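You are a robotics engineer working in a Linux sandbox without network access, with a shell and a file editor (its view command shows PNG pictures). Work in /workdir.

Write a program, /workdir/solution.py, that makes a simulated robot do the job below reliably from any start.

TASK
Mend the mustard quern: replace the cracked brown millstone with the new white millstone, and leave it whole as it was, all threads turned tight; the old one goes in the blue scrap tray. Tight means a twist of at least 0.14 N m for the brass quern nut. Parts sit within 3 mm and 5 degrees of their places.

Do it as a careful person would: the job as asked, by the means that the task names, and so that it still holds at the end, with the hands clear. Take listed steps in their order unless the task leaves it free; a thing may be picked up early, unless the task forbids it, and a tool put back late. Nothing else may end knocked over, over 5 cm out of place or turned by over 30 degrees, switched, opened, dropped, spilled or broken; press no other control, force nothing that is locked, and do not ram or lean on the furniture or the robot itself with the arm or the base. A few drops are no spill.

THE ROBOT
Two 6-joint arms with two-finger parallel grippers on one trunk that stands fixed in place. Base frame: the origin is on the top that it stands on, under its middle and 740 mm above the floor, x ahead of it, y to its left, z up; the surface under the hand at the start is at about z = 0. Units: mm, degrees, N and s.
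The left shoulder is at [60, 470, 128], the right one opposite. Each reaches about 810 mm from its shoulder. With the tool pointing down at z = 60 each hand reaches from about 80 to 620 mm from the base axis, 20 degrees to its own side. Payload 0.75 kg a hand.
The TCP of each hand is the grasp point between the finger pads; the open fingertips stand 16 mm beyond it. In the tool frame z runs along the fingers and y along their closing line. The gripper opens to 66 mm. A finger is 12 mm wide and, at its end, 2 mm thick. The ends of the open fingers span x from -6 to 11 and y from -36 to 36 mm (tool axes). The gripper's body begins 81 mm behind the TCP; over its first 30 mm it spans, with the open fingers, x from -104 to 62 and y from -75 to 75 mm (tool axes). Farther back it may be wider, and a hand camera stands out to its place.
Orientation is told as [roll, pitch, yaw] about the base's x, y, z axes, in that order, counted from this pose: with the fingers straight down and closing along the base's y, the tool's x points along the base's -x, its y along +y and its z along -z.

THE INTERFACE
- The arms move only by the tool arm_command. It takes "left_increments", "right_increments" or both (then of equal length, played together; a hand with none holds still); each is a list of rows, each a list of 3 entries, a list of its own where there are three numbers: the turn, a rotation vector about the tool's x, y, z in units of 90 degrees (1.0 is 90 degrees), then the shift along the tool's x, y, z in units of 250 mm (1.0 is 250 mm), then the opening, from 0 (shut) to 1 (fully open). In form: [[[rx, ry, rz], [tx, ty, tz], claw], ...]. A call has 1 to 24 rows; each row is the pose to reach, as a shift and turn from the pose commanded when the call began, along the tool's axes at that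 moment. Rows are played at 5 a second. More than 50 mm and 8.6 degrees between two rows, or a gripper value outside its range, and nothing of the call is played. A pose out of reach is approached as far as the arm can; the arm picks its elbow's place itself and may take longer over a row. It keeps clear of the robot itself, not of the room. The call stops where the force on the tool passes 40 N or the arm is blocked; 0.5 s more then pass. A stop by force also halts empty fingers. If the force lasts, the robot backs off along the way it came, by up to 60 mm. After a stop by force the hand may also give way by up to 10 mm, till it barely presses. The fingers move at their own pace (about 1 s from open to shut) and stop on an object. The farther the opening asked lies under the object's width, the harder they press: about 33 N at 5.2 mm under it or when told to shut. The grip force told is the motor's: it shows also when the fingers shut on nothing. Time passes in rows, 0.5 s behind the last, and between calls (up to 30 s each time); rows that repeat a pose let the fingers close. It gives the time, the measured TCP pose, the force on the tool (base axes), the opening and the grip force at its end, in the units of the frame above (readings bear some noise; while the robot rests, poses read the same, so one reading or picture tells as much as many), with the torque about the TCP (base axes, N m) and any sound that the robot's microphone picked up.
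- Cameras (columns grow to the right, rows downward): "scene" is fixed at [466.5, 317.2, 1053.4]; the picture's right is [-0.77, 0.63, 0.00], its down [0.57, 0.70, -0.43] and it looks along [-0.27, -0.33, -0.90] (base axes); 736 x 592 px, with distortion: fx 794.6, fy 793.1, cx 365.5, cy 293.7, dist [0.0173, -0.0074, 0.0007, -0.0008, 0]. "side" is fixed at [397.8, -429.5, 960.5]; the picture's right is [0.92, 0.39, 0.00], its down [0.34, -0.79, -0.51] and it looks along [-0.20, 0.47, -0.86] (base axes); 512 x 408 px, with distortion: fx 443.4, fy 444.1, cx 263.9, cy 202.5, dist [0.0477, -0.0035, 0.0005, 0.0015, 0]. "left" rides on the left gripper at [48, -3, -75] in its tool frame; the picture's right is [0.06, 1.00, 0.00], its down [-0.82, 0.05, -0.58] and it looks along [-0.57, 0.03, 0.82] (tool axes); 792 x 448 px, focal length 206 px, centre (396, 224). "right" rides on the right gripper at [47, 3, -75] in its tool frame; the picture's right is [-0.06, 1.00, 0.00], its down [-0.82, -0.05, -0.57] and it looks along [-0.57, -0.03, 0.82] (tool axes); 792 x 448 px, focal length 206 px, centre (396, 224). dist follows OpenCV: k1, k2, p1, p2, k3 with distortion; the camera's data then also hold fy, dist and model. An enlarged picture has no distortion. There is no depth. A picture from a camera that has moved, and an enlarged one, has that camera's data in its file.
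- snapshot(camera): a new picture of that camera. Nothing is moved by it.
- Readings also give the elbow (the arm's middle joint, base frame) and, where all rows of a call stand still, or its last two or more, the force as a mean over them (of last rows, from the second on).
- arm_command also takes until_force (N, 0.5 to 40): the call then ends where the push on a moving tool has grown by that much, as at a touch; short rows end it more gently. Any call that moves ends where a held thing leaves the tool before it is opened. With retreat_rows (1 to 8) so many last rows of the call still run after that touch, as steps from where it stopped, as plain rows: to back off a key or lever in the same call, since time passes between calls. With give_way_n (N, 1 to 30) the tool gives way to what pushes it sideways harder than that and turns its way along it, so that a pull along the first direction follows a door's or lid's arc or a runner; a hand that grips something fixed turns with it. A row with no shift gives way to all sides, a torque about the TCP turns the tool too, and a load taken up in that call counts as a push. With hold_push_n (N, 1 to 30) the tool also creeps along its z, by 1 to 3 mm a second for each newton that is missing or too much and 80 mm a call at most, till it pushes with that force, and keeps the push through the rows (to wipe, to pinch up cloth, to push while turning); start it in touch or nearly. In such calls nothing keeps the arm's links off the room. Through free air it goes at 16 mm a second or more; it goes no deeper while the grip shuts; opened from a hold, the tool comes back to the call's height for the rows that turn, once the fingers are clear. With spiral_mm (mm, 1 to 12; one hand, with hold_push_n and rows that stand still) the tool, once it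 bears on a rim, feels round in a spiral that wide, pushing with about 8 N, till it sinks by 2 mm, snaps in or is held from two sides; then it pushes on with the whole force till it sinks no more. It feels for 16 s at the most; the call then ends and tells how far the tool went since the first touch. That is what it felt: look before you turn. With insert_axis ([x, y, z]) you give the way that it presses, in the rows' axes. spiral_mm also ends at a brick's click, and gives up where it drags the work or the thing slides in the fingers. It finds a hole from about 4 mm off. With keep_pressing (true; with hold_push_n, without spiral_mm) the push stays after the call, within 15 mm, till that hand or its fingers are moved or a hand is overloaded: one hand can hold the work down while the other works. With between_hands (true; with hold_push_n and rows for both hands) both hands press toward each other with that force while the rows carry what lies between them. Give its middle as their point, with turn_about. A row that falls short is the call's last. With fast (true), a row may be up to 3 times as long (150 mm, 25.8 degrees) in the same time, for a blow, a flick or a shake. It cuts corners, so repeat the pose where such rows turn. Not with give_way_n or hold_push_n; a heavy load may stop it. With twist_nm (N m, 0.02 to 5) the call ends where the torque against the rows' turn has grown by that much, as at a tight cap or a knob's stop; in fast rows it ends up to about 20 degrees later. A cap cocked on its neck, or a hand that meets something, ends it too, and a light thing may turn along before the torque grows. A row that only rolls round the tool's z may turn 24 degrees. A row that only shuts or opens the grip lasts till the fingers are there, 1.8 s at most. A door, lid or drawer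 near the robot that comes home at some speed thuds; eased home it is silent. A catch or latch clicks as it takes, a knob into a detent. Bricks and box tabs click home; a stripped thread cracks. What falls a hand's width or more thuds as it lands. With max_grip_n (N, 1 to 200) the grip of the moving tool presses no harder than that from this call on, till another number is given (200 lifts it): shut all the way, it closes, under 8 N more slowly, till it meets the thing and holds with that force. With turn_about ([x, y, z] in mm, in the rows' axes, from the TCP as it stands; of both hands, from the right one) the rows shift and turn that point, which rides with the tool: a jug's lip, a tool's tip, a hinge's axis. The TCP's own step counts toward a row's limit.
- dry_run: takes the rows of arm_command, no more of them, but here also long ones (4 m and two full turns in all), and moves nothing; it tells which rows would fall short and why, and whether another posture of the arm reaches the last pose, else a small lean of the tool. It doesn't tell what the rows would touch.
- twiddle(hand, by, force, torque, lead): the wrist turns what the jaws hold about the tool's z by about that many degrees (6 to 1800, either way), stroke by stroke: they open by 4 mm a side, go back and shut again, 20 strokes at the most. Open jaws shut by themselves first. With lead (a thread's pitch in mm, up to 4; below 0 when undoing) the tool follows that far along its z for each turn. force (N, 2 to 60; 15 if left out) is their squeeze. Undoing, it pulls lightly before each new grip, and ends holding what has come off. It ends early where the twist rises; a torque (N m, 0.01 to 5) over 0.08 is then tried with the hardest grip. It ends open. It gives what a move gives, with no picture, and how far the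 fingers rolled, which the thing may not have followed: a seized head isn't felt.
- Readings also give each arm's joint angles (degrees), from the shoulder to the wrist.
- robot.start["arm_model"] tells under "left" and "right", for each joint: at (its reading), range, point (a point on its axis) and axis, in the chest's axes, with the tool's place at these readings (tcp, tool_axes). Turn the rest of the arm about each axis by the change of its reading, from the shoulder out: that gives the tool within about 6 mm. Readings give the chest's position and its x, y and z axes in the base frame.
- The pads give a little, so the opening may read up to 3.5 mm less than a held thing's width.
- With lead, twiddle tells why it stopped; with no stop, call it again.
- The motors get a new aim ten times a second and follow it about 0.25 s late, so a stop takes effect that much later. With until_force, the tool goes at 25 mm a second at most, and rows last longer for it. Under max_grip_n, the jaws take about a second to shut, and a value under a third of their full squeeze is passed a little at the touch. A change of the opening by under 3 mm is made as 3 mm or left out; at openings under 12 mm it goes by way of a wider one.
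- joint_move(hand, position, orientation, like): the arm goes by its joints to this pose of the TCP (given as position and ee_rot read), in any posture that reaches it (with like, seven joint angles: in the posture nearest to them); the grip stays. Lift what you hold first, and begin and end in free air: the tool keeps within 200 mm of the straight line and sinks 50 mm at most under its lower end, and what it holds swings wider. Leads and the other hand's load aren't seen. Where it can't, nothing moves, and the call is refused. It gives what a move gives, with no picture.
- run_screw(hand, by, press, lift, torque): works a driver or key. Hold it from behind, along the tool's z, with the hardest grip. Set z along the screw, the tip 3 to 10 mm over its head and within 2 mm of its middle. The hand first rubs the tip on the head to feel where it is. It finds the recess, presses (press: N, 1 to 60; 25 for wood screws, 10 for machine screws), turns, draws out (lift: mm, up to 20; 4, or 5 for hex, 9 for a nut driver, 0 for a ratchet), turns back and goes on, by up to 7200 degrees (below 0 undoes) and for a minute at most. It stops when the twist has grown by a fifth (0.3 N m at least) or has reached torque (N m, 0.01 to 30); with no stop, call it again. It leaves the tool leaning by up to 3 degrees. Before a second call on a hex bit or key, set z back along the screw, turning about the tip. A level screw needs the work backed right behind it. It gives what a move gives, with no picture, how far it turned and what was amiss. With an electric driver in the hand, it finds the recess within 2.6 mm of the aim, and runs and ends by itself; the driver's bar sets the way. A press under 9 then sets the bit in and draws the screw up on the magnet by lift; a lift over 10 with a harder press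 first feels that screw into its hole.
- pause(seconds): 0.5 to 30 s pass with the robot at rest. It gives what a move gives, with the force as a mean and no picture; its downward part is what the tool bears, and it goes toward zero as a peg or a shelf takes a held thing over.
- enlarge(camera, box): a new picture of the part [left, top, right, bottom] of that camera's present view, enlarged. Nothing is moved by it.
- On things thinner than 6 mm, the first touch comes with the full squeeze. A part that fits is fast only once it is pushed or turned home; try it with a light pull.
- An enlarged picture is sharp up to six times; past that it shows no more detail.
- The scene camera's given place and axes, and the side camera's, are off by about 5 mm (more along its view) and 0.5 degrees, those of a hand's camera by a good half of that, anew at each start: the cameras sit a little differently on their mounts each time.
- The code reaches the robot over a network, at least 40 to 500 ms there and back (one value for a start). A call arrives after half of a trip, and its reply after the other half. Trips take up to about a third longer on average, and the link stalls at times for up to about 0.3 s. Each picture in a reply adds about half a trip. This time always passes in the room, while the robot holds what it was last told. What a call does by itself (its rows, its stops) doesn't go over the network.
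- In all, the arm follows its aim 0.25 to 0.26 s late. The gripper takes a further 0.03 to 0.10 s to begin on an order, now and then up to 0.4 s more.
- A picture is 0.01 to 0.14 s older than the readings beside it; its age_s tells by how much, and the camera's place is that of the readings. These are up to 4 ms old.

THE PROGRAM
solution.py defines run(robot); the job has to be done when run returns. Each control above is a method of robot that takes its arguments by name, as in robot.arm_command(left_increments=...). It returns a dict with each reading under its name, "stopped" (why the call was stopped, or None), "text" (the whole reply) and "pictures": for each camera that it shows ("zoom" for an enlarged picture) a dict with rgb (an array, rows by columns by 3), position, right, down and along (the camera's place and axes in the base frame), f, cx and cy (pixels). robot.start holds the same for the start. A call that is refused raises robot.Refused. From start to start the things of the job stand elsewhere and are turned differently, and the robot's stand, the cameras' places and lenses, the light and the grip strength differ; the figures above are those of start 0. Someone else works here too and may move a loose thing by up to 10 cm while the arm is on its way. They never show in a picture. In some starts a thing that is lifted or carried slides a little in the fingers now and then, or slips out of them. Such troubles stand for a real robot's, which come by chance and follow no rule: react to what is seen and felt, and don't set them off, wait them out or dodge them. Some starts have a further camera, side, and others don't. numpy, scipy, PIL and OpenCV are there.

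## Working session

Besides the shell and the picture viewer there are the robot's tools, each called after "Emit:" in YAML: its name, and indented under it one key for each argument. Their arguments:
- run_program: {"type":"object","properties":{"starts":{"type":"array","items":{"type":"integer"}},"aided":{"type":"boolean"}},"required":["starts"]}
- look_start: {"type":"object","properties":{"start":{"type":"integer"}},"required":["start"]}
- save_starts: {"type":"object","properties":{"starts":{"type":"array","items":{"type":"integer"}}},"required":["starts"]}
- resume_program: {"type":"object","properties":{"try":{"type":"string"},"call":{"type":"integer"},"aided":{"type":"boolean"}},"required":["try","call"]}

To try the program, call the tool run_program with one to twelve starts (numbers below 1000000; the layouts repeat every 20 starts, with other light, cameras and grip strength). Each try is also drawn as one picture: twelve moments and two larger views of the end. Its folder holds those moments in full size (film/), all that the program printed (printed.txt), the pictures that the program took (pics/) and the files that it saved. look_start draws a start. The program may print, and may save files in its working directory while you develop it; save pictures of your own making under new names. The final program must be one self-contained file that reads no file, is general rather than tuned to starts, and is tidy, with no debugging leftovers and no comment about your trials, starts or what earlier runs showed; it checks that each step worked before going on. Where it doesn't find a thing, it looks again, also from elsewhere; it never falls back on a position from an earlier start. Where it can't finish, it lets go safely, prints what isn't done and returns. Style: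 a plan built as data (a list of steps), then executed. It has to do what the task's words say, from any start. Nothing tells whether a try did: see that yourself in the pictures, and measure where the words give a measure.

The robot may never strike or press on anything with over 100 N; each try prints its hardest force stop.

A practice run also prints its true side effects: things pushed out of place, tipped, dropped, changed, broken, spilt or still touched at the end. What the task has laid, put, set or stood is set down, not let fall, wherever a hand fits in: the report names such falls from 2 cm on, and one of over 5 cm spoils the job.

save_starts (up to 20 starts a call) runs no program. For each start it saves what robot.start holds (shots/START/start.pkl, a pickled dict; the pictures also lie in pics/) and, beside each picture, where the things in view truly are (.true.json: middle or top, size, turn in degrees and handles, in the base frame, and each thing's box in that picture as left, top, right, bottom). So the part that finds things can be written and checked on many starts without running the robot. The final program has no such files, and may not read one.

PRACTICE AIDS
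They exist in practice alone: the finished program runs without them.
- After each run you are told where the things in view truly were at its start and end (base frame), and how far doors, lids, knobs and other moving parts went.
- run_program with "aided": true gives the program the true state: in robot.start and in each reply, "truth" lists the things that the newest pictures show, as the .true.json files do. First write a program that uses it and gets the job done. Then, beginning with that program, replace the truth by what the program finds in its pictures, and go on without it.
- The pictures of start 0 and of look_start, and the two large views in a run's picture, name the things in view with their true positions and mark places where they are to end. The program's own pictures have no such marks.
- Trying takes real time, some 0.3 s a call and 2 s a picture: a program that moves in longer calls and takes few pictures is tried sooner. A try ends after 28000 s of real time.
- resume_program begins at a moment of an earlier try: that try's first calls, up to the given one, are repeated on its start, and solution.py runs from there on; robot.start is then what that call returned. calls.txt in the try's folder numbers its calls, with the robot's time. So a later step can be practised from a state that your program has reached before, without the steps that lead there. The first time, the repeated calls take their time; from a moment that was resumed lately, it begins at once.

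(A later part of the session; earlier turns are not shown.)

View /workdir/runs/087_start489/film.png

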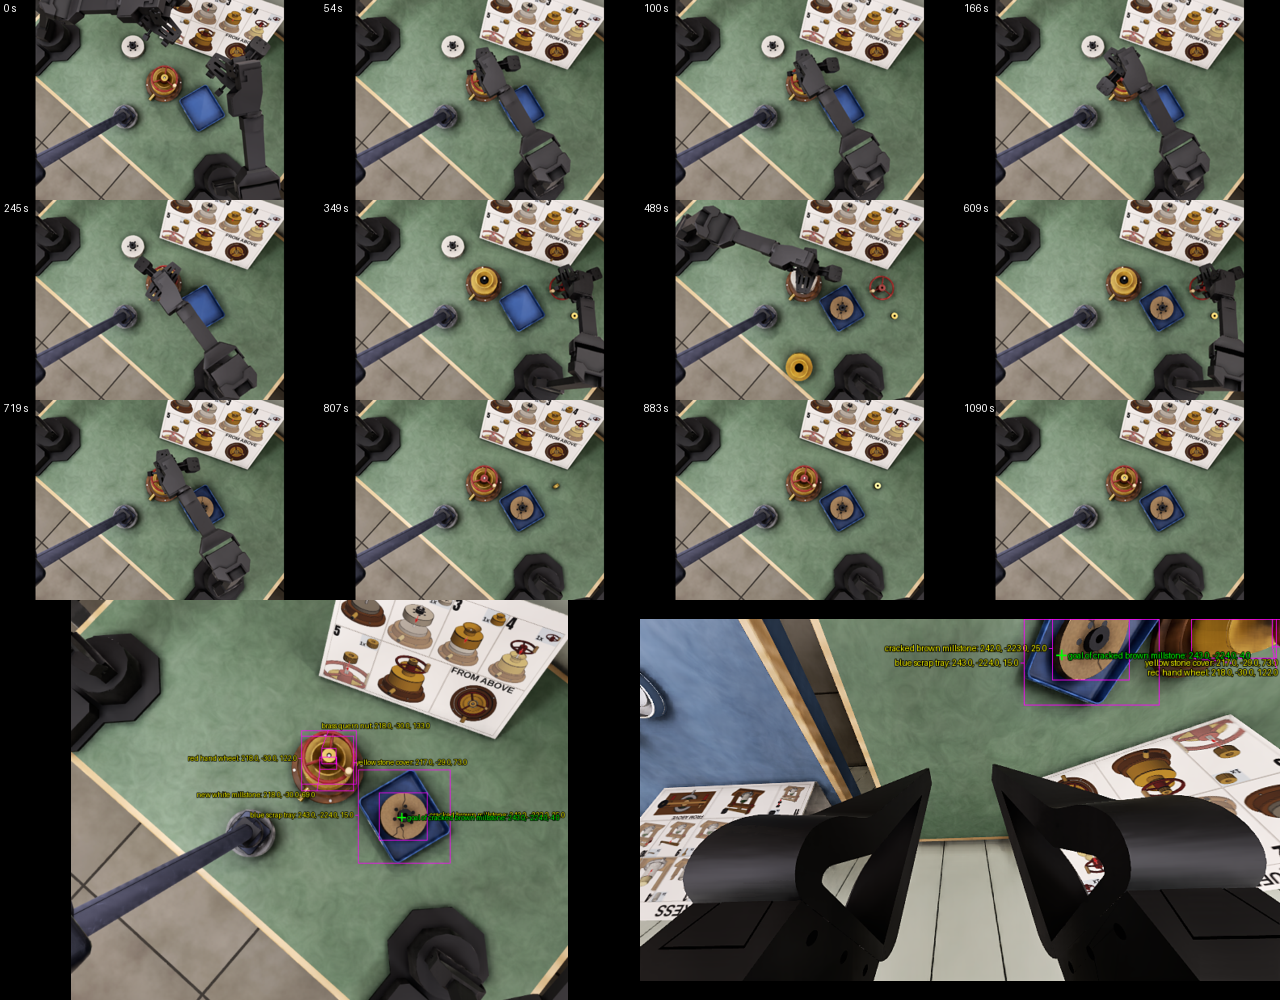

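View /workdir/runs/087_start497/film.png

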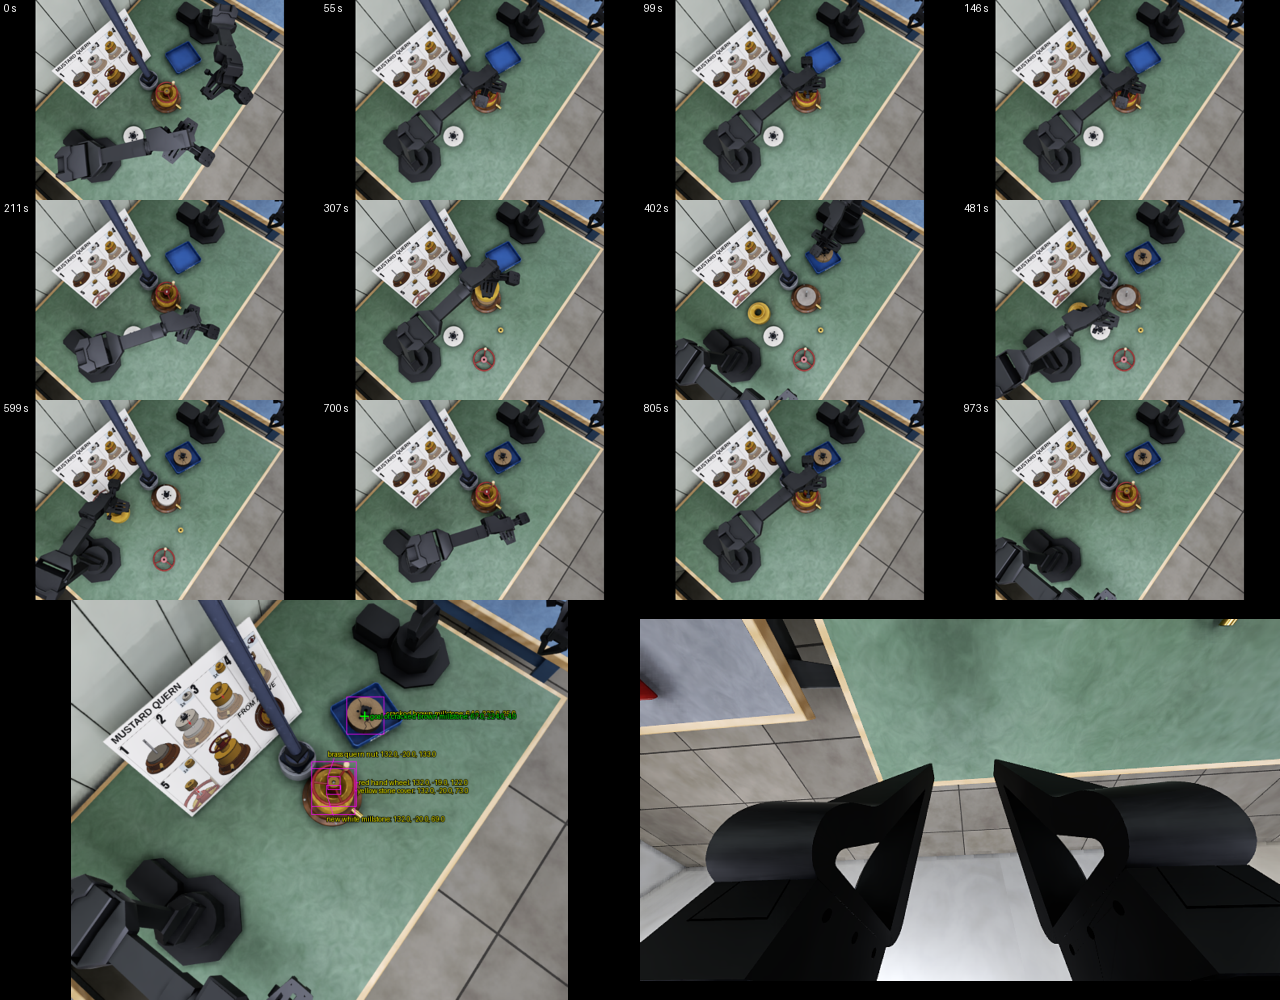

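```bash
cd /workdir && cmp solution.py runs/087_start500/solution.py && cmp solution.py runs/086_start477/solution.py && echo same; grep -c "open(\|pickle\|truth" solution.py; grep -H "slipped" runs/08[67]_*/printed.txt | wc -l; grep -l "slipped" runs/08[67]_*/printed.txt | wc -l
```

```text
same
0
9
7
```

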